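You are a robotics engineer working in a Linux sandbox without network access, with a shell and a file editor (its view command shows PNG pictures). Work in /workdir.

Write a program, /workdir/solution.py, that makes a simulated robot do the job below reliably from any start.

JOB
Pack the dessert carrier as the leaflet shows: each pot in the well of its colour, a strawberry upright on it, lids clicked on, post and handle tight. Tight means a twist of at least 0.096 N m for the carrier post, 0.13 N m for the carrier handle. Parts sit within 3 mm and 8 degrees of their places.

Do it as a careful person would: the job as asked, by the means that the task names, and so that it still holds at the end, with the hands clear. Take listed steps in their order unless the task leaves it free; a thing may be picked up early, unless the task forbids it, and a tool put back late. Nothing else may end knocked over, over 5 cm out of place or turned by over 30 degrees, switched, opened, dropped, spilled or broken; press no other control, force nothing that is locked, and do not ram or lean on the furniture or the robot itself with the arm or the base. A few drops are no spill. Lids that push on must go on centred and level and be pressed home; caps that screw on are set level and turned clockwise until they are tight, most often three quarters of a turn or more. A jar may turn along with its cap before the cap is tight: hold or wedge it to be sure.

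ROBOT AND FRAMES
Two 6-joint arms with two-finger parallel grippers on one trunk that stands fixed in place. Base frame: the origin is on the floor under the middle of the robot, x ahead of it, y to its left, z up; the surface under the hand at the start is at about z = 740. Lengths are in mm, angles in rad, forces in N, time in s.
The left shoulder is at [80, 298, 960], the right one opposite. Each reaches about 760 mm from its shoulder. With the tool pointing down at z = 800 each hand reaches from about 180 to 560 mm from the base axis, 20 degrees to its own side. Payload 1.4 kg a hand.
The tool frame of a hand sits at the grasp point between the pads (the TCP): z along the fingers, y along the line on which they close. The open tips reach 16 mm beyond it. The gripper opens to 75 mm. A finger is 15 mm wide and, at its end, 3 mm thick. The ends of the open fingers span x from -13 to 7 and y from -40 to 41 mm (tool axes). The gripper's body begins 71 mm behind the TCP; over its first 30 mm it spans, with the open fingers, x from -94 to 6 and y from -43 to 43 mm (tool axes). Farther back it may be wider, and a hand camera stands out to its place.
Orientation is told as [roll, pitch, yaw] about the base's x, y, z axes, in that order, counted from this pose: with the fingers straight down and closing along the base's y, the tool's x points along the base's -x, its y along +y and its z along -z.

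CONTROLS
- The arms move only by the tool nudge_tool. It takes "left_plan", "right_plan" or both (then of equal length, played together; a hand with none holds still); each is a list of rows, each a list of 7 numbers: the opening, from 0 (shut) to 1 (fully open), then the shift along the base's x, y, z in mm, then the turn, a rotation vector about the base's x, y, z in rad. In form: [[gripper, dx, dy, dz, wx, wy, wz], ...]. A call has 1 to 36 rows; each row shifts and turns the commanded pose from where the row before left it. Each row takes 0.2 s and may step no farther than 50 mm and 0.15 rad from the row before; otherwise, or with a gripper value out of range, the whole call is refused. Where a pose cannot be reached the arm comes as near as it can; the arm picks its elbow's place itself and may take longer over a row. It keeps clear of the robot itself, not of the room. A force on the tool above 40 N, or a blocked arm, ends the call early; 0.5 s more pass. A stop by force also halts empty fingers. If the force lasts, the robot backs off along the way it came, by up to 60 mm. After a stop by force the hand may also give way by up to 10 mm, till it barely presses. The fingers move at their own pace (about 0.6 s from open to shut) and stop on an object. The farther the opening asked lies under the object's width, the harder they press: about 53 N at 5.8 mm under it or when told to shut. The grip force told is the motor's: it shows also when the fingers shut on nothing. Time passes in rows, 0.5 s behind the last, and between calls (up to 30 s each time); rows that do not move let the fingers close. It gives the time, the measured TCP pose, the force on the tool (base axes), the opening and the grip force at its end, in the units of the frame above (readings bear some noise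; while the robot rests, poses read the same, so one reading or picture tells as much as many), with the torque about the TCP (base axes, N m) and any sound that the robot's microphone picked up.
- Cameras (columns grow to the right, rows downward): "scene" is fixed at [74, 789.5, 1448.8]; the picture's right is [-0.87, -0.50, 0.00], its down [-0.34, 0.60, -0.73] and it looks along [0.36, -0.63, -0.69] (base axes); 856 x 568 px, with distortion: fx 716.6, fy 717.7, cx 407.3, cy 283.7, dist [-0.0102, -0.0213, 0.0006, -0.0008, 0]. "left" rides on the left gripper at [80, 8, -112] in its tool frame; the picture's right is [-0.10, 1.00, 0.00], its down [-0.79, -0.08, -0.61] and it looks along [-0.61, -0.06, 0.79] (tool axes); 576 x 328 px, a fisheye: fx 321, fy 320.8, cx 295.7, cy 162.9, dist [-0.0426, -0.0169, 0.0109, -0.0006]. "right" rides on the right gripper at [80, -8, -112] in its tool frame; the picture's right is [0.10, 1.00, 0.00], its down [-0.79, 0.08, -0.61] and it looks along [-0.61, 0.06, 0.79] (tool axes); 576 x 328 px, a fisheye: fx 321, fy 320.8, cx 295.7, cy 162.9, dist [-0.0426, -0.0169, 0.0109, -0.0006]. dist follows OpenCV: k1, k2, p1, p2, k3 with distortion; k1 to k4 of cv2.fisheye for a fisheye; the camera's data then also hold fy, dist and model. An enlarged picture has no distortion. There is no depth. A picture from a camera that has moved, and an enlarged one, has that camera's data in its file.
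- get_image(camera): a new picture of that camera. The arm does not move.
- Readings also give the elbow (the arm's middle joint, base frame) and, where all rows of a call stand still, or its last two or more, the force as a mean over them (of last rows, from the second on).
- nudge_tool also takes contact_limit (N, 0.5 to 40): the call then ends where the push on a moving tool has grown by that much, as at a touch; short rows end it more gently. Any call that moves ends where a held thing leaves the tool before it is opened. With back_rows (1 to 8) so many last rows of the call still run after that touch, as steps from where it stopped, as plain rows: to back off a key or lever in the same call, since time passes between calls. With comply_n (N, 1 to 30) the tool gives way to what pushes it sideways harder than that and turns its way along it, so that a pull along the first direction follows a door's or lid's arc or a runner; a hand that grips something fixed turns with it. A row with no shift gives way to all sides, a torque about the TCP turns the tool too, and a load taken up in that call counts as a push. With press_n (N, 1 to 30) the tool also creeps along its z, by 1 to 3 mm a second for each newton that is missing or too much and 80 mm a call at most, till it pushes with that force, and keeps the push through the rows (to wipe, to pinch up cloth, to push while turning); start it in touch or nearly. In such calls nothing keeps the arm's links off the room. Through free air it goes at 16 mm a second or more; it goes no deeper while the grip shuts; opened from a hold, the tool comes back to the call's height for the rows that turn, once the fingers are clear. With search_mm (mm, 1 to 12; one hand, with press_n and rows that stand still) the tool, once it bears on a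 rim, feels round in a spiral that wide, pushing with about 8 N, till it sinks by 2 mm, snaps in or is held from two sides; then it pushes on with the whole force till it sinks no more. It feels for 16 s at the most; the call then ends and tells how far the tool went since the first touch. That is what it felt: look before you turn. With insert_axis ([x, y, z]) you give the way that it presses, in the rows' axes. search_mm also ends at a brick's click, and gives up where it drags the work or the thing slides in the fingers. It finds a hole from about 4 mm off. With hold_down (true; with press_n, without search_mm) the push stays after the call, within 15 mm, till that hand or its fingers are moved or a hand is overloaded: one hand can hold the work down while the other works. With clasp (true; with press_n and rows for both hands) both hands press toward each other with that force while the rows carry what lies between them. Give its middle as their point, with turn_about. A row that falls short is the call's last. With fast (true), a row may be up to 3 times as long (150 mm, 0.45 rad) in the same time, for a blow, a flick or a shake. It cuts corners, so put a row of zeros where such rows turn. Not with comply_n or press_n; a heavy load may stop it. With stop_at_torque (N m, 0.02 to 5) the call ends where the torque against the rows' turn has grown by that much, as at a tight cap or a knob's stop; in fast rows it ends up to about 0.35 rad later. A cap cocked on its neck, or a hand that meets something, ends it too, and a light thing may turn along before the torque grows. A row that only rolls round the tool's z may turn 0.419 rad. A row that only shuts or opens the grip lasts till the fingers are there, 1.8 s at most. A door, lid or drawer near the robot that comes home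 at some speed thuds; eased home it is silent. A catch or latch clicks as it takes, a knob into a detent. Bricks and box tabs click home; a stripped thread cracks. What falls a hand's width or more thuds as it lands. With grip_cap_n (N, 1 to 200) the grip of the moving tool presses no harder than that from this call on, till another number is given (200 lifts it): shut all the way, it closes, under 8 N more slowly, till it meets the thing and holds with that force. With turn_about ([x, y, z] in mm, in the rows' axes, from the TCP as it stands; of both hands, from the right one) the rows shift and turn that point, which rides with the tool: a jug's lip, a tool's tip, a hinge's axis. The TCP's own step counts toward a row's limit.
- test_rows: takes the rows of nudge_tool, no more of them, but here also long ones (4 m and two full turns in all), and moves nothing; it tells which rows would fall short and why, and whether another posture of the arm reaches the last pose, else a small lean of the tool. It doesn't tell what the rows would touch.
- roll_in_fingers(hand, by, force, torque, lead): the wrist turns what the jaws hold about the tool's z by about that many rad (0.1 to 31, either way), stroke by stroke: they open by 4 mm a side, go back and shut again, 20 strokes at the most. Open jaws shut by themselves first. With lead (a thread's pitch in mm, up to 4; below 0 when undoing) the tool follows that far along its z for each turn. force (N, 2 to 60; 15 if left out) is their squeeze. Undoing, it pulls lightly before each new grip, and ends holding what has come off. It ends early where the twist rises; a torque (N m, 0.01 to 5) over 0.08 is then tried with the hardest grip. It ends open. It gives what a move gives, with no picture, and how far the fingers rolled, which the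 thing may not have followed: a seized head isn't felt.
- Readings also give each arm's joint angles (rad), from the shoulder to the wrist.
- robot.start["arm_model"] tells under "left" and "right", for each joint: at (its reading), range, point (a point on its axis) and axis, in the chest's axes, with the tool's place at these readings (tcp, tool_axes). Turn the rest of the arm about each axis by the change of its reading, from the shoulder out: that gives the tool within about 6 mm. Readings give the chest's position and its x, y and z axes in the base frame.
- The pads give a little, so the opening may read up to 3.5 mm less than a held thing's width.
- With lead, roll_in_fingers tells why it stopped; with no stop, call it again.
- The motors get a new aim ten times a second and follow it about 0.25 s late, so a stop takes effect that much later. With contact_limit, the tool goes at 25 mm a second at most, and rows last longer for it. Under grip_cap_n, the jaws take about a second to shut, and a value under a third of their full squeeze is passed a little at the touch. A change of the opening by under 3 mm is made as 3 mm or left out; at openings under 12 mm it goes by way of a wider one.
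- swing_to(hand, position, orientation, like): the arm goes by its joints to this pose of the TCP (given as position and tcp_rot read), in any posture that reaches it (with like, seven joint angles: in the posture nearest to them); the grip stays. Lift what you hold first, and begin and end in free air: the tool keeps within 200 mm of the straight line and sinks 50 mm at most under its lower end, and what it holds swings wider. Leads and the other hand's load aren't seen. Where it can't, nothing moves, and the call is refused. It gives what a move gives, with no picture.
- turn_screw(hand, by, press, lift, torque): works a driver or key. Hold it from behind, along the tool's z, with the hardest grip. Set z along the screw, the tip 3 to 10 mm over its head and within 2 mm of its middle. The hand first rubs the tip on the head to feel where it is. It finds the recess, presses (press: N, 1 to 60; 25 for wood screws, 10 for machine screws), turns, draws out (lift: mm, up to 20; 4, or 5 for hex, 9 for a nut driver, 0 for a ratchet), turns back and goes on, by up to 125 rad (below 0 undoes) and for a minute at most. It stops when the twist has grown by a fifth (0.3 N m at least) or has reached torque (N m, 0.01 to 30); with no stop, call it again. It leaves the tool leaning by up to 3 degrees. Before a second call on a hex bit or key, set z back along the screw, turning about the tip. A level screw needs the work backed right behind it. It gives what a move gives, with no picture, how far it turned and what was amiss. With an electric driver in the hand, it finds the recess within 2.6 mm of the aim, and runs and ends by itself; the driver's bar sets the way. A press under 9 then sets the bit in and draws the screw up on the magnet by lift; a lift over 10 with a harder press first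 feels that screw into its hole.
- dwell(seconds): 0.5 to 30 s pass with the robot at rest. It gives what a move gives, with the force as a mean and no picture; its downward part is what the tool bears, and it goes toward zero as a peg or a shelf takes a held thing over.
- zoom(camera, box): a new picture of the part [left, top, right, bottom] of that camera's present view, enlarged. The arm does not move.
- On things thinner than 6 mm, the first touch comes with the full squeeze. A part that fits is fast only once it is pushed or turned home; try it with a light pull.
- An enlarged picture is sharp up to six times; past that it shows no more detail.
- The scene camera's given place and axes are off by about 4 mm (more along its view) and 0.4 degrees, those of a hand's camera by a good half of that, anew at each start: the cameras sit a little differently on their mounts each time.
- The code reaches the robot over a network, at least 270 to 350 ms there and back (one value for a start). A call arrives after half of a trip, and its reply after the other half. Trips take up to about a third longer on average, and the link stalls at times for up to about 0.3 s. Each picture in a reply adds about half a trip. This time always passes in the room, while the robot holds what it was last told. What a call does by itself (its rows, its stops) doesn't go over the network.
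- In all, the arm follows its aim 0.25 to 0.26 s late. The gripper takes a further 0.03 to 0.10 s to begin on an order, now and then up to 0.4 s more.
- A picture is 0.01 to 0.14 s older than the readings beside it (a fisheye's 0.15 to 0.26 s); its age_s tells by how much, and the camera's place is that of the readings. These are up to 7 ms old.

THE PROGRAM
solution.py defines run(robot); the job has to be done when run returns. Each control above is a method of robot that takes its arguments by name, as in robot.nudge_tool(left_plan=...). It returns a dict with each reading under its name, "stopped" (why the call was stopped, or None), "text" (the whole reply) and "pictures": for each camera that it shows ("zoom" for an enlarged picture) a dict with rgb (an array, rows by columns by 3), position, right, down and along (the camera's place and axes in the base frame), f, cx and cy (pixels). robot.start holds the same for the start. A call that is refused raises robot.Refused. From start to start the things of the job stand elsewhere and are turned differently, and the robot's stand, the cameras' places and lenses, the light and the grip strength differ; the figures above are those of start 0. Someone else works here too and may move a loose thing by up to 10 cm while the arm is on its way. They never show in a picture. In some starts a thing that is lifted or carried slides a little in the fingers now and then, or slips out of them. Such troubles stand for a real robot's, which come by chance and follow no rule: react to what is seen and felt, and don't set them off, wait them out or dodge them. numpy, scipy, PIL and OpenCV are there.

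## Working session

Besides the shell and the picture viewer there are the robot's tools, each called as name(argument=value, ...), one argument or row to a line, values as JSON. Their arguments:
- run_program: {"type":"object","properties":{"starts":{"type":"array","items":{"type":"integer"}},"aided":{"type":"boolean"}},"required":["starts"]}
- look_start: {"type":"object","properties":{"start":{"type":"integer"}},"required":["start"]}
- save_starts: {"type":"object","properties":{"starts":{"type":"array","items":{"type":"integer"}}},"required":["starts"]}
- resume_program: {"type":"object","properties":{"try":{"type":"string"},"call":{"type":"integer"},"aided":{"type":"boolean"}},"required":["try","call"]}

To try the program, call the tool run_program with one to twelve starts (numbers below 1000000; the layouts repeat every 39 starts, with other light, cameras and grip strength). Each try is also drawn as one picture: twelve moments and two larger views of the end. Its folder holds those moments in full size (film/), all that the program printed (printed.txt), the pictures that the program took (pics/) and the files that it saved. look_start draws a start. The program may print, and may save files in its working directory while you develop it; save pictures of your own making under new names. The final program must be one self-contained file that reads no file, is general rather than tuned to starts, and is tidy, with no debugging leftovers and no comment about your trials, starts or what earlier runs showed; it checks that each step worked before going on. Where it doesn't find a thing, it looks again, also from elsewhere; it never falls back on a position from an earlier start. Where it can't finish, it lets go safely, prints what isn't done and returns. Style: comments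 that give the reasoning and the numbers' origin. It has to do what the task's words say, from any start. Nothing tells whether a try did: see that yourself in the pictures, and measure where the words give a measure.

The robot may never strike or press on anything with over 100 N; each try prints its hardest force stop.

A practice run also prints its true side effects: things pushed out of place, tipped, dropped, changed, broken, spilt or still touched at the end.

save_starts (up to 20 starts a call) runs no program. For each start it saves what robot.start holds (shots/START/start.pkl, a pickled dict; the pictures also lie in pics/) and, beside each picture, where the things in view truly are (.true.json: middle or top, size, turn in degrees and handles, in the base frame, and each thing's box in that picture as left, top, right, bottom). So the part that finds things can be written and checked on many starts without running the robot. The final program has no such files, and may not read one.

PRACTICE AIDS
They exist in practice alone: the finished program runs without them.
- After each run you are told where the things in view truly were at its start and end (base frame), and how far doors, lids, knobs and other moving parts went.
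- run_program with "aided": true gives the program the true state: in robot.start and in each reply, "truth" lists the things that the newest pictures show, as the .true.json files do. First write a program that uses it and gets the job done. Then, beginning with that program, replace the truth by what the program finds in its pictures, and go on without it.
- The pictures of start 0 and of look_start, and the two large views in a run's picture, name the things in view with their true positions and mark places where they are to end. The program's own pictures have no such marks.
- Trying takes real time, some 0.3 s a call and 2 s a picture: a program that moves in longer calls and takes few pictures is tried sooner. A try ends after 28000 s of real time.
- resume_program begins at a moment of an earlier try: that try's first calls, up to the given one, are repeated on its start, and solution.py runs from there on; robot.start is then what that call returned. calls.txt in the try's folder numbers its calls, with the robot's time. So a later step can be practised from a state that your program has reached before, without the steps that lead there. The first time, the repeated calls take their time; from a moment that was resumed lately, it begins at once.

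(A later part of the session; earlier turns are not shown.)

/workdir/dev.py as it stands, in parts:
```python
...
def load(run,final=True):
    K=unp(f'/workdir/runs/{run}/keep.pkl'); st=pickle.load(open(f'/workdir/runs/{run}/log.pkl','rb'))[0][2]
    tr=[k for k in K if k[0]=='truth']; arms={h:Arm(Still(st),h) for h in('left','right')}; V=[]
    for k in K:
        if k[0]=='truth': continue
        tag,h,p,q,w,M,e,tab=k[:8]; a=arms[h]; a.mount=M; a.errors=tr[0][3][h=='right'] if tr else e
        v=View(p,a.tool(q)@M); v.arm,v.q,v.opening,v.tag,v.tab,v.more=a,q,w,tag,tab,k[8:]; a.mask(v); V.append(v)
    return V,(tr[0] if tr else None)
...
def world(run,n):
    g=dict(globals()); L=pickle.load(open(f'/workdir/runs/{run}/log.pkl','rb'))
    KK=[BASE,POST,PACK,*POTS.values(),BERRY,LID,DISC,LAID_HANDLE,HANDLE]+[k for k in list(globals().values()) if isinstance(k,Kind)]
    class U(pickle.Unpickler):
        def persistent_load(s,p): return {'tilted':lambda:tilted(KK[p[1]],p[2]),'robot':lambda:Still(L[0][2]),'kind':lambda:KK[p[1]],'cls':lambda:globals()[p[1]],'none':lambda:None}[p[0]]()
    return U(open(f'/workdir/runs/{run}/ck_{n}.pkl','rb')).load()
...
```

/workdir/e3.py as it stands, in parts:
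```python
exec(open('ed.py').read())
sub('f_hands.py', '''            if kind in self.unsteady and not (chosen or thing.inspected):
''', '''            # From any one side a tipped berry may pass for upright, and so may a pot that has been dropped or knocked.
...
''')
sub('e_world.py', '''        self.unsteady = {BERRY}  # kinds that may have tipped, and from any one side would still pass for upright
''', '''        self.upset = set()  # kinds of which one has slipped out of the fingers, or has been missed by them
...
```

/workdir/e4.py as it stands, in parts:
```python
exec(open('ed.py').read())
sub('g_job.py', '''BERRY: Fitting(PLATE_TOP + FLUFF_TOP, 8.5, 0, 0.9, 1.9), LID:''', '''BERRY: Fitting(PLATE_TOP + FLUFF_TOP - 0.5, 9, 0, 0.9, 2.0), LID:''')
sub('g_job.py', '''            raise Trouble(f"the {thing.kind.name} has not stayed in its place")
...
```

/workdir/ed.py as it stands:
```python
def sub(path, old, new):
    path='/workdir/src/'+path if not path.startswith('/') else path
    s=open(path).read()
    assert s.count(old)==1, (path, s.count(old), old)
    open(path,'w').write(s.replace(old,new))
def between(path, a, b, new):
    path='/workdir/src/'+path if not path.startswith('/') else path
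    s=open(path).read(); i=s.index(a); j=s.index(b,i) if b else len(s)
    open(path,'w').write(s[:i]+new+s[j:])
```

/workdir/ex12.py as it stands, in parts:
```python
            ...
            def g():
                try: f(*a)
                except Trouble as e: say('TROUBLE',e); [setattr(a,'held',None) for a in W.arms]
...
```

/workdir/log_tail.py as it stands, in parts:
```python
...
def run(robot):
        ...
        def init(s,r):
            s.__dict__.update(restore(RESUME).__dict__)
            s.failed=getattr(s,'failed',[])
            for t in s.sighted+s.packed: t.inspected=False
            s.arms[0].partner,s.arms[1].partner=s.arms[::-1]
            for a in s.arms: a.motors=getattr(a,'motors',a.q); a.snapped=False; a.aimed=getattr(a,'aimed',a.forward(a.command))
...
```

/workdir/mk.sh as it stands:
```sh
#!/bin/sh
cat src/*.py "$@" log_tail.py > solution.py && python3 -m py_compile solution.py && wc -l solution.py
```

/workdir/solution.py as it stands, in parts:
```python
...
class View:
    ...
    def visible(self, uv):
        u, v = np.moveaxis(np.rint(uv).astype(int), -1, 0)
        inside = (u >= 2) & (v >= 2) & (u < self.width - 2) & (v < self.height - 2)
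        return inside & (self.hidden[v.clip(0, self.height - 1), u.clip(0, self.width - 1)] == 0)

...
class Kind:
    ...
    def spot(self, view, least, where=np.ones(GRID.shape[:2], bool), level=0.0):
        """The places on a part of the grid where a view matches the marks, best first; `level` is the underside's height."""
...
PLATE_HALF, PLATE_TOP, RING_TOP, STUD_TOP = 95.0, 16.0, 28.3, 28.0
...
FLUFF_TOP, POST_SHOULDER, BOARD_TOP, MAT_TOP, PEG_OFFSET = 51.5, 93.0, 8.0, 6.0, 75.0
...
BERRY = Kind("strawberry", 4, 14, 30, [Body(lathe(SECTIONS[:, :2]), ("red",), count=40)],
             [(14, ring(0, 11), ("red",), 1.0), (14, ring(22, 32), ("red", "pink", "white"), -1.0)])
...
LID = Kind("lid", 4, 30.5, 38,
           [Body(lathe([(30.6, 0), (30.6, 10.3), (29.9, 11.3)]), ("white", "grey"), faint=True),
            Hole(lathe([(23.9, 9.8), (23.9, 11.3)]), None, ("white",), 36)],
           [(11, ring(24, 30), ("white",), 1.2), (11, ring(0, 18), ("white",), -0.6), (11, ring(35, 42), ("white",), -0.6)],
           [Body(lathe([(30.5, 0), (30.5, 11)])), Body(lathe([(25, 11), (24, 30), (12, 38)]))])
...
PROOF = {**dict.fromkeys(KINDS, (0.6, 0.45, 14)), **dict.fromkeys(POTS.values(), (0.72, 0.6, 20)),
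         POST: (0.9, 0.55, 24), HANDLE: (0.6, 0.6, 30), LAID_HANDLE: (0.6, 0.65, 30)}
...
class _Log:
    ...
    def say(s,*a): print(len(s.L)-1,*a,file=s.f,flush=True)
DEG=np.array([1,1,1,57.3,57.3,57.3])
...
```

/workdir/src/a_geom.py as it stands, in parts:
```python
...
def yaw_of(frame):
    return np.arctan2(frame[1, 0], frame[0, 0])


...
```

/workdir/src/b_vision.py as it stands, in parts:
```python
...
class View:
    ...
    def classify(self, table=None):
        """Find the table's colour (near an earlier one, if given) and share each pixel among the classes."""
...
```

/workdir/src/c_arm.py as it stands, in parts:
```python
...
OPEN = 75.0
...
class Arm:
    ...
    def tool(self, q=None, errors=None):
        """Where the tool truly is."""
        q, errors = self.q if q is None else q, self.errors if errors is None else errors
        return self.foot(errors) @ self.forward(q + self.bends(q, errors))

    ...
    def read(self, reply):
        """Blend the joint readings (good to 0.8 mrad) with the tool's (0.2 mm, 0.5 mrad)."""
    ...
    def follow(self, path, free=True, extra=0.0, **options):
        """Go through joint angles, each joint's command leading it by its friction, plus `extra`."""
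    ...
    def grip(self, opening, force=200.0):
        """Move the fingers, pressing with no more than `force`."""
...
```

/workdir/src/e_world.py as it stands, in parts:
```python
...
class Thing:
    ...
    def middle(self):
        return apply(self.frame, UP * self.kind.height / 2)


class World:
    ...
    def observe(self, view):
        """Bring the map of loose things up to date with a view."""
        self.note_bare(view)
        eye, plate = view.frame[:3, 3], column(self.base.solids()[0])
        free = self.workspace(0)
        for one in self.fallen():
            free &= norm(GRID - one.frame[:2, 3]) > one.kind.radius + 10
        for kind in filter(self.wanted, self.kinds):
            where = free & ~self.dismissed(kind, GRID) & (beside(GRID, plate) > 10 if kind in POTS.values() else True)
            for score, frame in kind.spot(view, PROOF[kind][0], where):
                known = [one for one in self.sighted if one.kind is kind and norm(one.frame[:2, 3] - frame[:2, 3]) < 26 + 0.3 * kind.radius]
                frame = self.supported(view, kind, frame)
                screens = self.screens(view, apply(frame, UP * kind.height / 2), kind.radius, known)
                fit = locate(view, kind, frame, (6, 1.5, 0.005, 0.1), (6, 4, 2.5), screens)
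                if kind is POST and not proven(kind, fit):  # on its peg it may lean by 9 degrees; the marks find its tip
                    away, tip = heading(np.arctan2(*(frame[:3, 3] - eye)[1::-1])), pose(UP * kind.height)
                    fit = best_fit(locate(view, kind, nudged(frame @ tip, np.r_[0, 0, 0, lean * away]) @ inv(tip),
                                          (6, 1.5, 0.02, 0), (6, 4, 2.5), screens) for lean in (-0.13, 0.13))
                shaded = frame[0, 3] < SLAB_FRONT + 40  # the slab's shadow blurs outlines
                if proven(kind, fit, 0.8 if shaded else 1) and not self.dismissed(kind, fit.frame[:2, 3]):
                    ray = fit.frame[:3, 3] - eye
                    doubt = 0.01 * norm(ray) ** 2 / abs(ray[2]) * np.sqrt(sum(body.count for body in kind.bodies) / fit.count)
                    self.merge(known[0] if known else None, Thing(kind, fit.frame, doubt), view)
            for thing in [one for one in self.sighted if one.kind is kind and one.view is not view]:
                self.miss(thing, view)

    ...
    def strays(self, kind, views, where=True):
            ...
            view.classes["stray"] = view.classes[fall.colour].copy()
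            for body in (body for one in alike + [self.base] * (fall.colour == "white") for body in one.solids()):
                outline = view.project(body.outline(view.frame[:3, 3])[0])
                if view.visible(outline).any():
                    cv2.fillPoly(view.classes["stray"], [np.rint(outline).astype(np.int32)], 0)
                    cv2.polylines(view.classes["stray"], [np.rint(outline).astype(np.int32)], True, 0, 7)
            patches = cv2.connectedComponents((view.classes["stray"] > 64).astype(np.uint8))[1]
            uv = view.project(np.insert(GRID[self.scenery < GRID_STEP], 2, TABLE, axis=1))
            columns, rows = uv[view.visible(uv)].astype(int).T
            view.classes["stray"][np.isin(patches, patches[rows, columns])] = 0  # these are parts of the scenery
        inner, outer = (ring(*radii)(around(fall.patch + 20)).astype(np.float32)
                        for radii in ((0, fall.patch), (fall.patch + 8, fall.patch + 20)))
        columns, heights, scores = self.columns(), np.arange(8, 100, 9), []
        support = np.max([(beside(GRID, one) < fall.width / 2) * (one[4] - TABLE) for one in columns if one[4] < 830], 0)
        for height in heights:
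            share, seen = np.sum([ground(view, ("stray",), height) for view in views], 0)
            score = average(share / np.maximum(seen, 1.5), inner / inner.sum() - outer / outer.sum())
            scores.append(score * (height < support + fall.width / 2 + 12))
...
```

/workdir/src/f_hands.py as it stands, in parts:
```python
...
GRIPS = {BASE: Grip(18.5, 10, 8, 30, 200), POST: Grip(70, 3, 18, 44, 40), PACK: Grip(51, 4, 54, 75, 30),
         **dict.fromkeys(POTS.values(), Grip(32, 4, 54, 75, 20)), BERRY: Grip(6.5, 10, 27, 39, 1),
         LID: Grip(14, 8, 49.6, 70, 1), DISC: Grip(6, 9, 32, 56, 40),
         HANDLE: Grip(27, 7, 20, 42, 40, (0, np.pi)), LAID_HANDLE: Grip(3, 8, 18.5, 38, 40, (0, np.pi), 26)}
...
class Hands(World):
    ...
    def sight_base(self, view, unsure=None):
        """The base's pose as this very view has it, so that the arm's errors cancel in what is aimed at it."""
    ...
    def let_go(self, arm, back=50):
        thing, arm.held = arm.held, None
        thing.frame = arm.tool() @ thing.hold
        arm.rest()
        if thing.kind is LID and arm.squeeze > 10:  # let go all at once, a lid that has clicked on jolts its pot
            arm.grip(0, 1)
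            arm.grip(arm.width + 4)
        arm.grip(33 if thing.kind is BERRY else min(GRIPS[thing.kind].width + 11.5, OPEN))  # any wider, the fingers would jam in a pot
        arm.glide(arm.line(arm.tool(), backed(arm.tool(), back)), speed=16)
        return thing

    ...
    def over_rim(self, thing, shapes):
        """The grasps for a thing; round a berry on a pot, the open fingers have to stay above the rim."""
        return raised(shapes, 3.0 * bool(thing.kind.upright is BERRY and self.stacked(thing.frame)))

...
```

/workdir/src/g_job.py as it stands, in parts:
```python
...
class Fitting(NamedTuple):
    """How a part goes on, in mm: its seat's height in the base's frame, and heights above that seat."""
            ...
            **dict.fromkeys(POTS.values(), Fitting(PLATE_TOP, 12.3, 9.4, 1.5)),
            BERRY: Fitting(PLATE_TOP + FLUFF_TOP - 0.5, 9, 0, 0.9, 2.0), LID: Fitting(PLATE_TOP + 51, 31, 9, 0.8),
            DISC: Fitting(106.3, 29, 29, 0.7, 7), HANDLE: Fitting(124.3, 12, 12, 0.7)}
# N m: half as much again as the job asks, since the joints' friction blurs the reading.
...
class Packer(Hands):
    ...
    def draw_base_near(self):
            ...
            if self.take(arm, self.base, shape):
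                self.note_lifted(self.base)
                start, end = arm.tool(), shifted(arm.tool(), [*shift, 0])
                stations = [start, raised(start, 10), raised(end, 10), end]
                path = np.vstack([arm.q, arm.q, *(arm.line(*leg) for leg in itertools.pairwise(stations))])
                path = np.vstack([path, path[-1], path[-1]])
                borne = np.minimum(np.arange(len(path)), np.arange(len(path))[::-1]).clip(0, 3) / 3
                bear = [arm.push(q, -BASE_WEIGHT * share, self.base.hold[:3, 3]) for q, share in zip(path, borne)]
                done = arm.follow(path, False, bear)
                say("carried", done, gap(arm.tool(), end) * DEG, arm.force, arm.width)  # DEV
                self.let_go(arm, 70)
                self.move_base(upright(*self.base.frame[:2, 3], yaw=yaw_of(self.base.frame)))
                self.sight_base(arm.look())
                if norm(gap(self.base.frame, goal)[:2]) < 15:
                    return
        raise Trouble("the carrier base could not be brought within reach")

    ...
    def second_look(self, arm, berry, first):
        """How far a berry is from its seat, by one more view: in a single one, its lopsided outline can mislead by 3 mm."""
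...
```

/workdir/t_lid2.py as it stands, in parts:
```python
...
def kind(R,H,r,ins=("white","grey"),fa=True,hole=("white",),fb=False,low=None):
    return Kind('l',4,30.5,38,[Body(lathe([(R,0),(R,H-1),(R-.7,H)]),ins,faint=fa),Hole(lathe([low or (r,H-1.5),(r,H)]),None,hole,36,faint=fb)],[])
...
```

```bash
cd /workdir && cat > e5.py <<'EOF'
exec(open('ed.py').read())
sub('f_hands.py', "3.0 * bool(thing.kind.upright is BERRY", "3.5 * bool(thing.kind.upright is BERRY")
sub('e_world.py', "for score, frame in kind.spot(view, PROOF[kind][0], where):", "for _, frame in kind.spot(view, PROOF[kind][0], where):")
sub('e_world.py', '''            columns, rows = uv[view.visible(uv)].astype(int).T
            view.classes["stray"][np.isin(patches, patches[rows, columns])] = 0''', '''            u, v = uv[view.visible(uv)].astype(int).T
            view.classes["stray"][np.isin(patches, patches[v, u])] = 0''')
sub('f_hands.py', '''        arm.grip(33 if thing.kind is BERRY else min(GRIPS[thing.kind].width + 11.5, OPEN))  # any wider, the fingers would jam in a pot
''', '''        # Any wider, the fingers round a berry would jam in its pot.
        arm.grip(33 if thing.kind is BERRY else min(GRIPS[thing.kind].width + 11.5, OPEN))
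''')
sub('g_job.py', '''                done = arm.follow(path, False, bear)
                say("carried", done, gap''', '''                arm.follow(path, False, bear)
                say("carried", gap''')
sub('g_job.py', '''BERRY: Fitting(PLATE_TOP + FLUFF_TOP - 0.5, 9, 0, 0.9, 2.0), LID: Fitting(PLATE_TOP + 51, 31, 9, 0.8),
''', '''BERRY: Fitting(PLATE_TOP + FLUFF_TOP - 0.5, 9, 0, 0.9, 2.0),  # it sinks into the fluff a little
            LID: Fitting(PLATE_TOP + 51, 31, 9, 0.8),
''')
EOF
python3 e5.py; cat > mkclean.sh <<'EOF'
#!/bin/sh
cat src/*.py | grep -v '# DEV' > solution.py && python3 -m py_compile solution.py && wc -l solution.py && grep -nE 'say\(|keep\(|DEG|LOG|DEV|open\(|truth' solution.py
EOF
chmod +x mkclean.sh; ./mkclean.sh; awk 'length>130' solution.py | wc -l;  awk 'length>140 {print FILENAME": "FNR": "length}' solution.py; cat src/a_geom.py | head -30; sed -n '/^class Arm/,$p' src/c_arm.py
```

```text
2479 solution.py
17
import functools
import itertools
from typing import NamedTuple

import cv2
import numpy as np
from scipy.ndimage import gaussian_filter1d, map_coordinates
from scipy.optimize import least_squares
from scipy.spatial.transform import Rotation

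TABLE = 740.0
UP = np.array([0.0, 0.0, 1.0])
DOWN_AXES = np.diag([-1.0, 1.0, -1.0])  # tool axes at roll = pitch = yaw = 0


# ------------------------------------------------------------------ geometry

def rot(vector):
    return cv2.Rodrigues(np.asarray(vector, float))[0]


def rotvec(matrix):
    return Rotation.from_matrix(matrix).as_rotvec()


def pose(position=(0, 0, 0), axes=None):
    out = np.eye(4)
    out[:3, 3] = position
    if axes is not None:
        out[:3, :3] = axes
class Arm:
    """One arm: its kinematics, its calibration and moves that make up for joint friction."""

    def __init__(self, robot, name):
        self.robot, self.name, self.side = robot, name, 1 if name == "right" else -1
        model = robot.start["arm_model"][name]
        self.stops = np.array(model["range"])[JOINTS] + [0.005, -0.005]
        self.stops[ELBOW, 0] = 0.5  # short of the straight arm, where small steps need great joint moves
        self.limits = self.stops + [0.035, -0.035]
        self.root = np.array([*model["point"][0][:2], robot.start["chest position"][2]])
        self.errors, self.sightings = np.zeros(len(ERROR_SPREAD)), []
        self.lags, self.lag_model = [[] for _ in JOINTS], LAG_GUESS.copy()
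        self.partner, self.snapped, self.way, self.bias = None, False, np.zeros(6), np.zeros(6)
        self.q = self.command = np.array(robot.start[name + "_joint angles"])[JOINTS]
        self.read(robot.start)
        self.aimed = self.forward(self.motors)  # the robot's commanded pose
        self.opening, self.table, self.held, self.parked = min(self.width, OPEN), None, None, False
        self.mount = inv(self.forward(self.q)) @ camera_pose(robot.start["pictures"][name])

    # -- kinematics

    def forward(self, q):
        """The tool's pose for joint angles, as the robot reckons it."""
        q = np.moveaxis(np.asarray(q, float), -1, 0)
        upper, fore, pitch = q[1], q[1] + q[2] - ELBOW_KINK, q[1] + q[2] + q[3]
        out = SHOULDER_OUT + UPPER_ARM * np.sin(upper) + FOREARM * np.sin(fore) + WRIST * np.sin(pitch)
        up = UPPER_ARM * np.cos(upper) + FOREARM * np.cos(fore) + WRIST * np.cos(pitch)
        yaw = self.side * q[0]
        frame = np.zeros((*np.shape(out), 4, 4))
        frame[..., :3, :3] = (turns(2, yaw) @ turns(1, pitch) @ turns(0, self.side * (q[4] - np.pi / 2))
                              @ turns(2, self.side * q[5]))
        wrist = self.root + np.stack([out * np.cos(yaw), out * np.sin(yaw), up], -1)
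        frame[..., :3, 3], frame[..., 3, 3] = wrist + frame[..., :3, :3] @ TCP_FROM_WRIST, 1
        return frame

    def wrist_angles(self, yaw, axes):
        local = turns(2, -yaw) @ axes
        return (np.arctan2(-local[..., 0, 2], -local[..., 2, 2]) + np.pi,
                np.pi / 2 - self.side * np.arcsin(local[..., 1, 2].clip(-1, 1)),
                self.side * np.arctan2(local[..., 1, 0], local[..., 1, 1]))

    def backward(self, frame):
        x, y, z = np.moveaxis(frame[..., :3, 3] - frame[..., :3, :3] @ TCP_FROM_WRIST - self.root, -1, 0)
        yaw = np.arctan2(y, x)
        pitch, swing, roll = self.wrist_angles(yaw, frame[..., :3, :3])
        out, up = np.hypot(x, y) - SHOULDER_OUT - WRIST * np.sin(pitch), z - WRIST * np.cos(pitch)
        bend = np.arccos(np.clip((out ** 2 + up ** 2 - UPPER_ARM ** 2 - FOREARM ** 2) / (2 * UPPER_ARM * FOREARM), -1, 1))
        upper = np.arctan2(out, up) - np.arctan2(FOREARM * np.sin(bend), UPPER_ARM + FOREARM * np.cos(bend))
        return np.stack([self.side * yaw, upper, bend + ELBOW_KINK, pitch - upper - bend - ELBOW_KINK, swing, roll], -1)

    @staticmethod
    def loads(q):
        """Rough gravity torques (N m) on the joints, for links of about a kilogram each."""
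        q = np.moveaxis(np.asarray(q, float), -1, 0)
        pitch = q[1] + q[2] + q[3]
        hand = np.sin(pitch) * (1.0 + 0.6 * np.sin(q[4]))
        elbow = 5.2 * np.sin(q[1] + q[2] - ELBOW_KINK) + hand
        return np.stack([0 * hand, 8.5 * np.sin(q[1]) + elbow, elbow, hand, 0.6 * np.cos(pitch) * np.cos(q[4]), 0 * hand], -1)

    def bends(self, q, errors):
        return errors[:6] + self.loads(q) * np.r_[0, errors[6:10], 0]

    def foot(self, errors):
        return nudged(pose(self.root), errors[10:]) @ pose(-self.root)

    def tool(self, q=None, errors=None):
        """Where the tool truly is."""
        q, errors = self.q if q is None else q, self.errors if errors is None else errors
        return self.foot(errors) @ self.forward(q + self.bends(q, errors))

    def solve(self, frame):
        """The joint readings at which the tool truly is at frame."""
        true = self.backward(inv(self.foot(self.errors)) @ frame)
        return true - self.bends(true - self.bends(true, self.errors), self.errors)

    def room(self, q):
        """How far the joints, as read and as they truly stand, are from their limits; negative where a pose is out of reach."""
        both = np.stack([q, self.backward(self.tool(q))])
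        return np.minimum(both - self.limits[:, 0], self.limits[:, 1] - both).min((0, -1))

    def inside(self, q):
        """The nearest joint angles within the stops; an arm that is too straight is drawn in along its length."""
        for _ in range(5):
            true = self.backward(self.tool(q))
            over = (true.clip(*self.stops.T) - true) / 2
            over = np.where(over == 0, q.clip(*self.stops.T) - q, over)
            q = q + over + over[..., [ELBOW]] * [0, -0.5, 0, -0.5, 0, 0]
        return q.clip(*self.stops.T)

    def slopes(self, q, point=(0, 0, 0), model=None):
        """Shift of a point of the tool, and the tool's turn, per rad of each joint."""
        frames = (model or self.tool)(q + 1e-5 * np.vstack([np.zeros(6), np.eye(6)])) @ pose(point)
        return np.stack([gap(frame, frames[0]) for frame in frames[1:]], 1) / 1e-5

    # -- readings and rows

    def read(self, reply):
        """Blend the joint readings (good to 0.8 mrad) with the tool's (0.2 mm, 0.5 mrad)."""
        q = np.array(reply[self.name + "_joint angles"])[JOINTS]
        frame = pose(reply[self.name + "_position"],
                     Rotation.from_euler("xyz", reply[self.name + "_tcp_rot"]).as_matrix() @ DOWN_AXES)
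        weight = np.array([4e-3] * 3 + [1.6] * 3)
        slopes = self.slopes(q, model=self.forward) * weight[:, None]
        q = q + np.linalg.solve(slopes.T @ slopes + np.eye(6), slopes.T @ (gap(frame, self.forward(q)) * weight))
        self.motors = q - GIVE * (self.command - q).clip(-0.06, 0.06)
        self.q = self.q.clip(self.motors - PLAY, self.motors + PLAY)
        self.width, self.squeeze = reply[self.name + "_width"], reply[self.name + "_gripper_force"]
        self.force = np.array(reply.get(self.name + "_mean force", reply[self.name + "_force"]))
        self.torque = np.array(reply[self.name + "_torque"])
        self.reply, self.snapped = reply, self.snapped or "snap" in str(reply.get("heard"))

    def send(self, commands, still=2, **options):
        """Command a series of joint angles, one to a row; False if the robot stopped early."""
        # Rows are steps, so a pose that the robot can't take would leave all the later ones astray.
        commands, rows = self.inside(np.array(commands)), []
        if abs(np.diff(np.vstack([self.command, commands]), axis=0)).max() > 0.8:
            raise Trouble(f"the {self.name} arm can't go that way")
        for frame in self.forward(commands):
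            step = gap(frame, self.aimed)
            for parts in range(int(max(norm(step[:3]) / 49.5, norm(step[3:]) / 0.149)) + 1, 0, -1):
                # The robot rounds each shift to 0.1 mm, which adds up over many rows unless the rest is carried on.
                step = gap(frame, self.aimed) / parts
                rows.append(np.r_[step[:3].round(1), step[3:].round(4)])
                self.aimed = nudged(self.aimed, rows[-1])
        rows = [[self.opening / OPEN, *map(float, row)] for row in rows + [np.zeros(6)] * still]
        self.command = commands[-1]
        for first in range(0, len(rows), 36):
            self.read(self.robot.nudge_tool(**{self.name + "_plan": rows[first:first + 36]}, **options))
            if self.reply["stopped"] or "short by" in self.reply["text"]:
                self.resync()
                self.partner.resync()
                return False
        return True

    def resync(self):
        """After a stop the robot's commanded poses, of both hands, are unknown: give it a known one, where the arm is."""
        reply = self.reply
        self.command, self.way, self.bias = self.q.copy(), np.zeros(6), np.zeros(6)
        frame = self.aimed = self.forward(self.q)
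        angles = Rotation.from_matrix(frame[:3, :3] @ DOWN_AXES).as_euler("xyz")
        try:
            self.read(self.robot.swing_to(hand=self.name, position=frame[:3, 3].tolist(), orientation=angles.tolist(),
                                          like=list(reply[self.name + "_joint angles"])))
        except self.robot.Refused:
            pass
        self.reply = reply

    # -- friction

    def lag_terms(self, q, way):
        load = self.loads(q)
        return np.stack([np.ones(6), load, way, way * abs(load)], -1)

    def lag(self, q, way):
        return (self.lag_terms(q, way) * self.lag_model).sum(1)

    def learn_lag(self, moved):
        """Refit the friction of the joints that have just slid to rest in free air."""
        terms = self.lag_terms(self.q, self.way)
        for k in np.flatnonzero(moved):
            lag = self.command[k] - self.q[k]
            if abs(lag - terms[k] @ self.lag_model[k]) < 0.025:
                self.lags[k] = self.lags[k][-40:] + [np.r_[terms[k] * LAG_SPREAD[k], lag - terms[k] @ LAG_GUESS[k]]]
                data = np.array(self.lags[k]) / 0.003
                change = np.linalg.solve(data[:, :4].T @ data[:, :4] + np.eye(4), data[:, :4].T @ data[:, 4])
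                self.lag_model[k] = LAG_GUESS[k] + change * LAG_SPREAD[k]

    def follow(self, path, free=True, extra=0.0, **options):
        """Go through joint angles, each joint's command leading it by its friction, plus `extra`."""
        commands, reached, slid, bias = [], self.q.copy(), np.zeros(6), self.bias
        for q, more in zip(path, np.broadcast_to(extra, np.shape(path))):
            moves = abs(q - reached) > 5e-4
            way = np.where(moves, np.sign(q - reached), self.way)
            slid = np.where(way == self.way, slid, 0) + abs(q - reached) * moves
            # A joint that goes on the way it came keeps, for a while, the lag that it was seen to have.
            bias = np.where(way == self.way, bias, 0) * np.exp(-abs(q - reached) / 0.3)
            self.way, reached = way, np.where(moves, q, reached)
            # A joint that is to stay is commanded to the middle of its friction, where it sticks best.
            commands.append(reached + self.lag(reached, way * (slid > 0)) + bias * (slid > 0) + more)
        before = self.q
        done = self.send(np.array(commands), **options)
        self.bias = bias * done
        if done:  # each link has been dragged along from where its joint last turned back
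            self.q = (reached - self.way * slid).clip(self.motors - PLAY, self.motors + PLAY)
        if done and free and abs(self.command - self.q - self.lag(self.q, self.way)).max() > 0.09:
            say("ASTRAY", self.name, self.q, (self.command - self.q) * 1e3)  # DEV
            self.resync()
        elif done and free:
            self.learn_lag(slid > 0.012)
            seen = (self.command - self.q - self.lag(self.q, self.way)).clip(-0.02, 0.02)
            # Half of a slid joint's lag beyond the model is chance; that of a stuck joint is all real.
            stuck = abs(self.q - before) < 0.0015
            self.bias = np.where(slid > 0, np.where(stuck, np.where(seen * self.way > 0, seen, bias), (seen + bias) / 2), bias)
        return done

    def glide(self, *legs, speed):
        """Follow lines of joint angles at up to `speed` mm a row, easing in and out of each."""
        steps = [self.q]
        for leg in legs:
            path = np.vstack([steps[-1], leg])
            frames = self.forward(path)
            turn = Rotation.from_matrix(frames[1:, :3, :3] @ frames[:-1, :3, :3].transpose(0, 2, 1)).magnitude()
            rows = np.r_[0, np.cumsum(np.maximum(norm(np.diff(frames[:, :3, 3], axis=0)) / speed, turn / 0.135) + 1e-9)]
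            count = np.arange(int(rows[-1]) + 3 if rows[-1] > 0.01 else 1)
            marks = np.cumsum(np.minimum(np.minimum((count + 1) / 2, (len(count) - count) ** 1.5 / 6), 1))
            steps += list(np.stack([np.interp(marks * rows[-1] / marks[-1], rows, angle) for angle in path.T], 1))
        return self.follow(np.array(steps[1:]))

    # -- moves

    def line(self, start, end):
        """Joint angles along a straight line between two poses of the tool."""
        step = gap(end, start)
        shares = np.linspace(0, 1, int(max(norm(step[:3]) / 8, norm(step[3:]) / 0.05)) + 2)[1:]
        return self.inside(self.solve(np.array([nudged(start, share * step) for share in shares])))

    def sweep(self, start, end):
        """Joint angles from one posture to another, with the hand kept level in between."""
        shares = np.linspace(0, 1, int(abs(end - start).max() / 0.04) + 2)[1:, None]
        path = start + shares * (end - start)
        axes = self.forward(path)[:, :3, :3]
        up = np.einsum("nij,nj->ni", axes, (1 - shares) * self.forward(start)[2, :3] + shares * axes[-1, 2])
        axes = Rotation.from_rotvec(np.cross(up / norm(up)[:, None], UP)).as_matrix() @ axes
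        pitch, swing, roll = self.wrist_angles(self.side * path[:, YAW], axes)
        path[:, PITCH:] = np.c_[pitch - path[:, SHOULDER] - path[:, ELBOW], swing, roll]
        return self.inside(path)

    def above(self, frame, height):
        """The pose raised to a height, and drawn in or pushed out until it is within reach."""
        if height <= frame[2, 3]:
            return frame
        out = (frame[:3, 3] - self.root) * [1, 1, 0]
        shifts = [UP * (height - frame[2, 3]) * rise + out / norm(out) * reach
                  for rise in (1, 0.7, 0.4) for reach in sorted(range(-160, 100, 10), key=abs)]
        frames = np.array([shifted(frame, shift) for shift in shifts] + [frame])
        return frames[np.argmax(np.r_[self.room(self.solve(frames))[:-1] > 0, True])]

    def nearest(self, target, point=(0, 0, 0), tilt=0.02, height=0.3):
        """Joint angles that bring a point of the tool to its place at the target pose, moving few joints.

        The wrist's joints stop more exactly than the great ones, so they do the work as long as the
        tool's attitude stays within `tilt` and the point's height within `height`.
        """
        goal, weight = target @ pose(point), np.array([1, 1, 0.3 / height, 5, 5, 5])
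        for joints in ([PITCH, SWING], [PITCH, SWING, ROLL], [SHOULDER, PITCH, SWING], [SHOULDER, PITCH, SWING, ROLL],
                       [YAW, SHOULDER, PITCH, SWING, ROLL], [SHOULDER, ELBOW, PITCH, SWING, ROLL]):
            q = self.q.copy()
            for _ in range(3):
                miss = gap(goal, self.tool(q) @ pose(point))
                q[joints] += np.linalg.lstsq(self.slopes(q, point)[:, joints] * weight[:, None], miss * weight, rcond=None)[0]
            miss = gap(goal, self.tool(q) @ pose(point))
            if (norm(miss[:2]) < 0.3 and abs(miss[2]) < height and norm(miss[3:5]) < tilt and abs(miss[5]) < 0.04
                    and self.room(q) > -0.03):
                return q
        return self.solve(target)

    def settle(self, target, point=(0, 0, 0), within=0.8, tilt=0.02, height=2.5, tries=4):
        """Correct the pose until the point is within so many mm of its place; gives the remaining miss."""
        for left in range(tries, -1, -1):
            miss = gap(target @ pose(point), self.tool() @ pose(point))
            if left == 0 or (norm(miss[:2]) < within and abs(miss[2]) < height + 0.5 and norm(miss[3:5]) < 1.3 * tilt
                             and abs(miss[5]) < 0.06):
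                return miss
            self.glide([self.nearest(target, point, tilt, height)], speed=8)

    def dipped(self, point, height):
        """The joint angles at which the shoulder alone has brought a point of the tool to a height."""
        q = self.q.copy()
        for _ in range(3):
            q[SHOULDER] += (height - apply(self.tool(q), point)[2]) / self.slopes(q, point)[2, SHOULDER]
        return q

    def aim(self, point, goal, within):
        """Steer with the wrist until the shoulder alone will bring a point of the tool down onto a goal.

        Every joint that slides stops a millimetre or so off, so the last move is left to a single one.
        """
        for left in range(6, -1, -1):
            low = self.dipped(point, goal[2])
            miss, slopes = (goal - apply(self.tool(low), point))[:2], self.slopes(low, point)
            say("aim", miss)  # DEV
            if norm(miss) < within * (1.5 if left < 3 else 1) or not left:
                return
            wrist = slopes[:, [PITCH, SWING]]
            step = np.linalg.solve((wrist - np.outer(slopes[:, SHOULDER], wrist[2] / slopes[2, SHOULDER]))[:2], miss)
            q = self.q.copy()
            q[[PITCH, SWING]] += step * (abs(step) > 0.35 * abs(step).max())
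            self.follow([q])

    def dip(self, point, height, force=0.0):
        """Bring a point of the tool to a height with the shoulder alone, or press with a force short of it."""
        q = self.dipped(point, height)
        path = np.linspace(self.q, q, 4)[1:]
        return self.follow(path, not force, np.outer([0, 0.5, 1], self.push(q, force, point)))

    def sunk(self, point, goal):
        """Joint angles that take a point of the tool down to a goal; the wrist steers, so no great joint turns back."""
        q = self.q.copy()
        for _ in range(3):
            miss, slopes = goal - apply(self.tool(q), point), self.slopes(q, point)
            q += np.linalg.solve(slopes, [0, 0, miss[2], 0, 0, 0]) * [0, 1, 1, 1, 0, 0]
            q[[PITCH, SWING]] += np.linalg.solve(slopes[:2, [PITCH, SWING]], miss[:2])
        return q

    def push(self, q, force, point):
        """What to add to a command so that a point of the tool presses down with a force."""
        return -self.slopes(q, point)[2] / 1000 * force / STIFFNESS

    def grip(self, opening, force=200.0):
        """Move the fingers, pressing with no more than `force`."""
        self.opening = float(np.clip(opening, 0, OPEN))
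        self.send([self.command], still=0, grip_cap_n=force)
        for _ in range(6):
            before = self.width
            if abs(self.width - self.opening) < 2:
                break
            self.send([self.command], still=0)
            if abs(self.width - before) < 0.5 and self.squeeze > 0.3 * min(force, 10):
                break

    def rest(self):
        """Take the friction's lead out of the command, so that nothing pulls on what the hand touches."""
        return self.follow([self.q], free=False, still=0)

    # -- the camera

    def look(self):
        picture = self.robot.get_image(camera=self.name)["pictures"][self.name]
        view = View(picture, self.tool() @ self.mount)
        view.arm, view.q, view.opening = self, self.q.copy(), self.width
        self.mask(view)
        self.table = view.classify(self.table).table
        return view

    def mask(self, view):
        view.hidden[:] = 0
        for body in hand_screens(view.opening):
            outline = view.pixels(apply(inv(self.mount), body.outline(self.mount[:3, 3])[0]))
            cv2.fillPoly(view.hidden, [np.rint(outline).astype(np.int32)], 1)
        view.hidden = cv2.dilate(view.hidden, np.ones((7, 7), np.uint8))

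    def calibrate_mount(self, views):
        """Find where the camera sits on the hand from the outline of the open fingers."""
        screens = hand_screens(OPEN)
        edges, rest = [screens[k] for k in (0, 1, 3, 4)], Body(rounded_box((60, 80, 25), 1, (-50, 0, -67)), None)
        for view in views:
            view.hidden[:] = 0
        fit = Fit(lambda x: [(view, inv(nudged(self.mount, x)), edges, edges + [rest]) for view in views],
                  [2.5] * 3 + [0.003] * 3, (12, 6, 3, 2))
        if fit.support > 0.5:
            self.mount = nudged(self.mount, fit.x)
        for view in views:
            self.mask(view)


def camera_pose(picture):
    return pose(picture["position"],
                Rotation.from_matrix(np.array([picture["right"], picture["down"], picture["along"]]).T).as_matrix())
```

```bash
cd /workdir && sed -i "s/            s.failed=getattr(s,'failed',\[\])/            s.failed=getattr(s,'failed',[]); s.upset=getattr(s,'upset',set())/" log_tail.py && cat > t_g9.py <<'EOF'
exec(open('dev.py').read())
def say(*a): print(*a)
for run,n in (('048_start330',445),('048_start330',531),('048_start337',660)):
    W=world(run,n); W.arms[0].partner,W.arms[1].partner=W.arms[::-1]
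    V,_=load(run)
    for v in V: v.n,v.tag=v.tag.split(' ',1); v.n=int(v.n)
    c=[v for v in V if v.tag=='check strawberry' and v.n<=n][-1]; c.classify(c.tab)
    arm=W.arms[c.arm.name=='right']; c.arm=arm
    b=[t for t in W.packed if t.kind is BERRY][-1]; b.frame=W.sight_base(c,b)@b.seat
    def travel(a,g): print('goal',g[:3,3],np.degrees(yaw_of(g)-yaw_of(a.tool())),(g@a.mount)[:3,3],'from',a.tool()[:3,3],c.frame[:3,3],b.middle())
    W.travel=travel; arm.look=lambda:c
    t=time.time(); print(W.second_look(arm,b,c),time.time()-t)
EOF
python3 t_g9.py 2>&1 | grep -v '^base' | cut -c1-220; python3 modes.py "{}" 5 && ./mk.sh ex12.py
```

```text
goal [392.34  69.62 900.7 ] -265.75711095657806 [317.15 -12.77 985.  ] from [385.13  86.28 889.17] [320.2  156.72 991.  ] [390.04  82.38 822.9 ]
SECOND 7 0.88 70 [-0.99  0.27 -0.01] [-0.98  0.3  -0.01] 0.0
[-0.99  0.27 -0.01  0.    0.    0.  ] 0.9965007305145264
goal [459.87   7.19 912.22] 279.6816776714388 [413.33 117.12 985.  ] from [451.12 -24.17 884.67] [326.35 -56.44 938.9 ] [481.67 -13.84 822.14]
SECOND 7 0.92 74 [-1.21  0.84 -0.04] [-1.18  0.88 -0.04] 0.0
[-1.21  0.84 -0.04  0.    0.    0.  ] 0.9794461727142334
goal [351.39 -40.39 898.81] 279.58783686681727 [280.53  50.05 985.  ] from [353.99 -43.08 890.16] [266.98 -89.07 994.77] [359.93 -39.93 822.69]
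SECOND 7 0.95 76 [-0.77 -0.51 -0.05] [ 0.39 -0.84 -0.05] 0.0
[-0.77 -0.51 -0.05  0.    0.    0.  ] 0.5145914554595947
2648 solution.py
```

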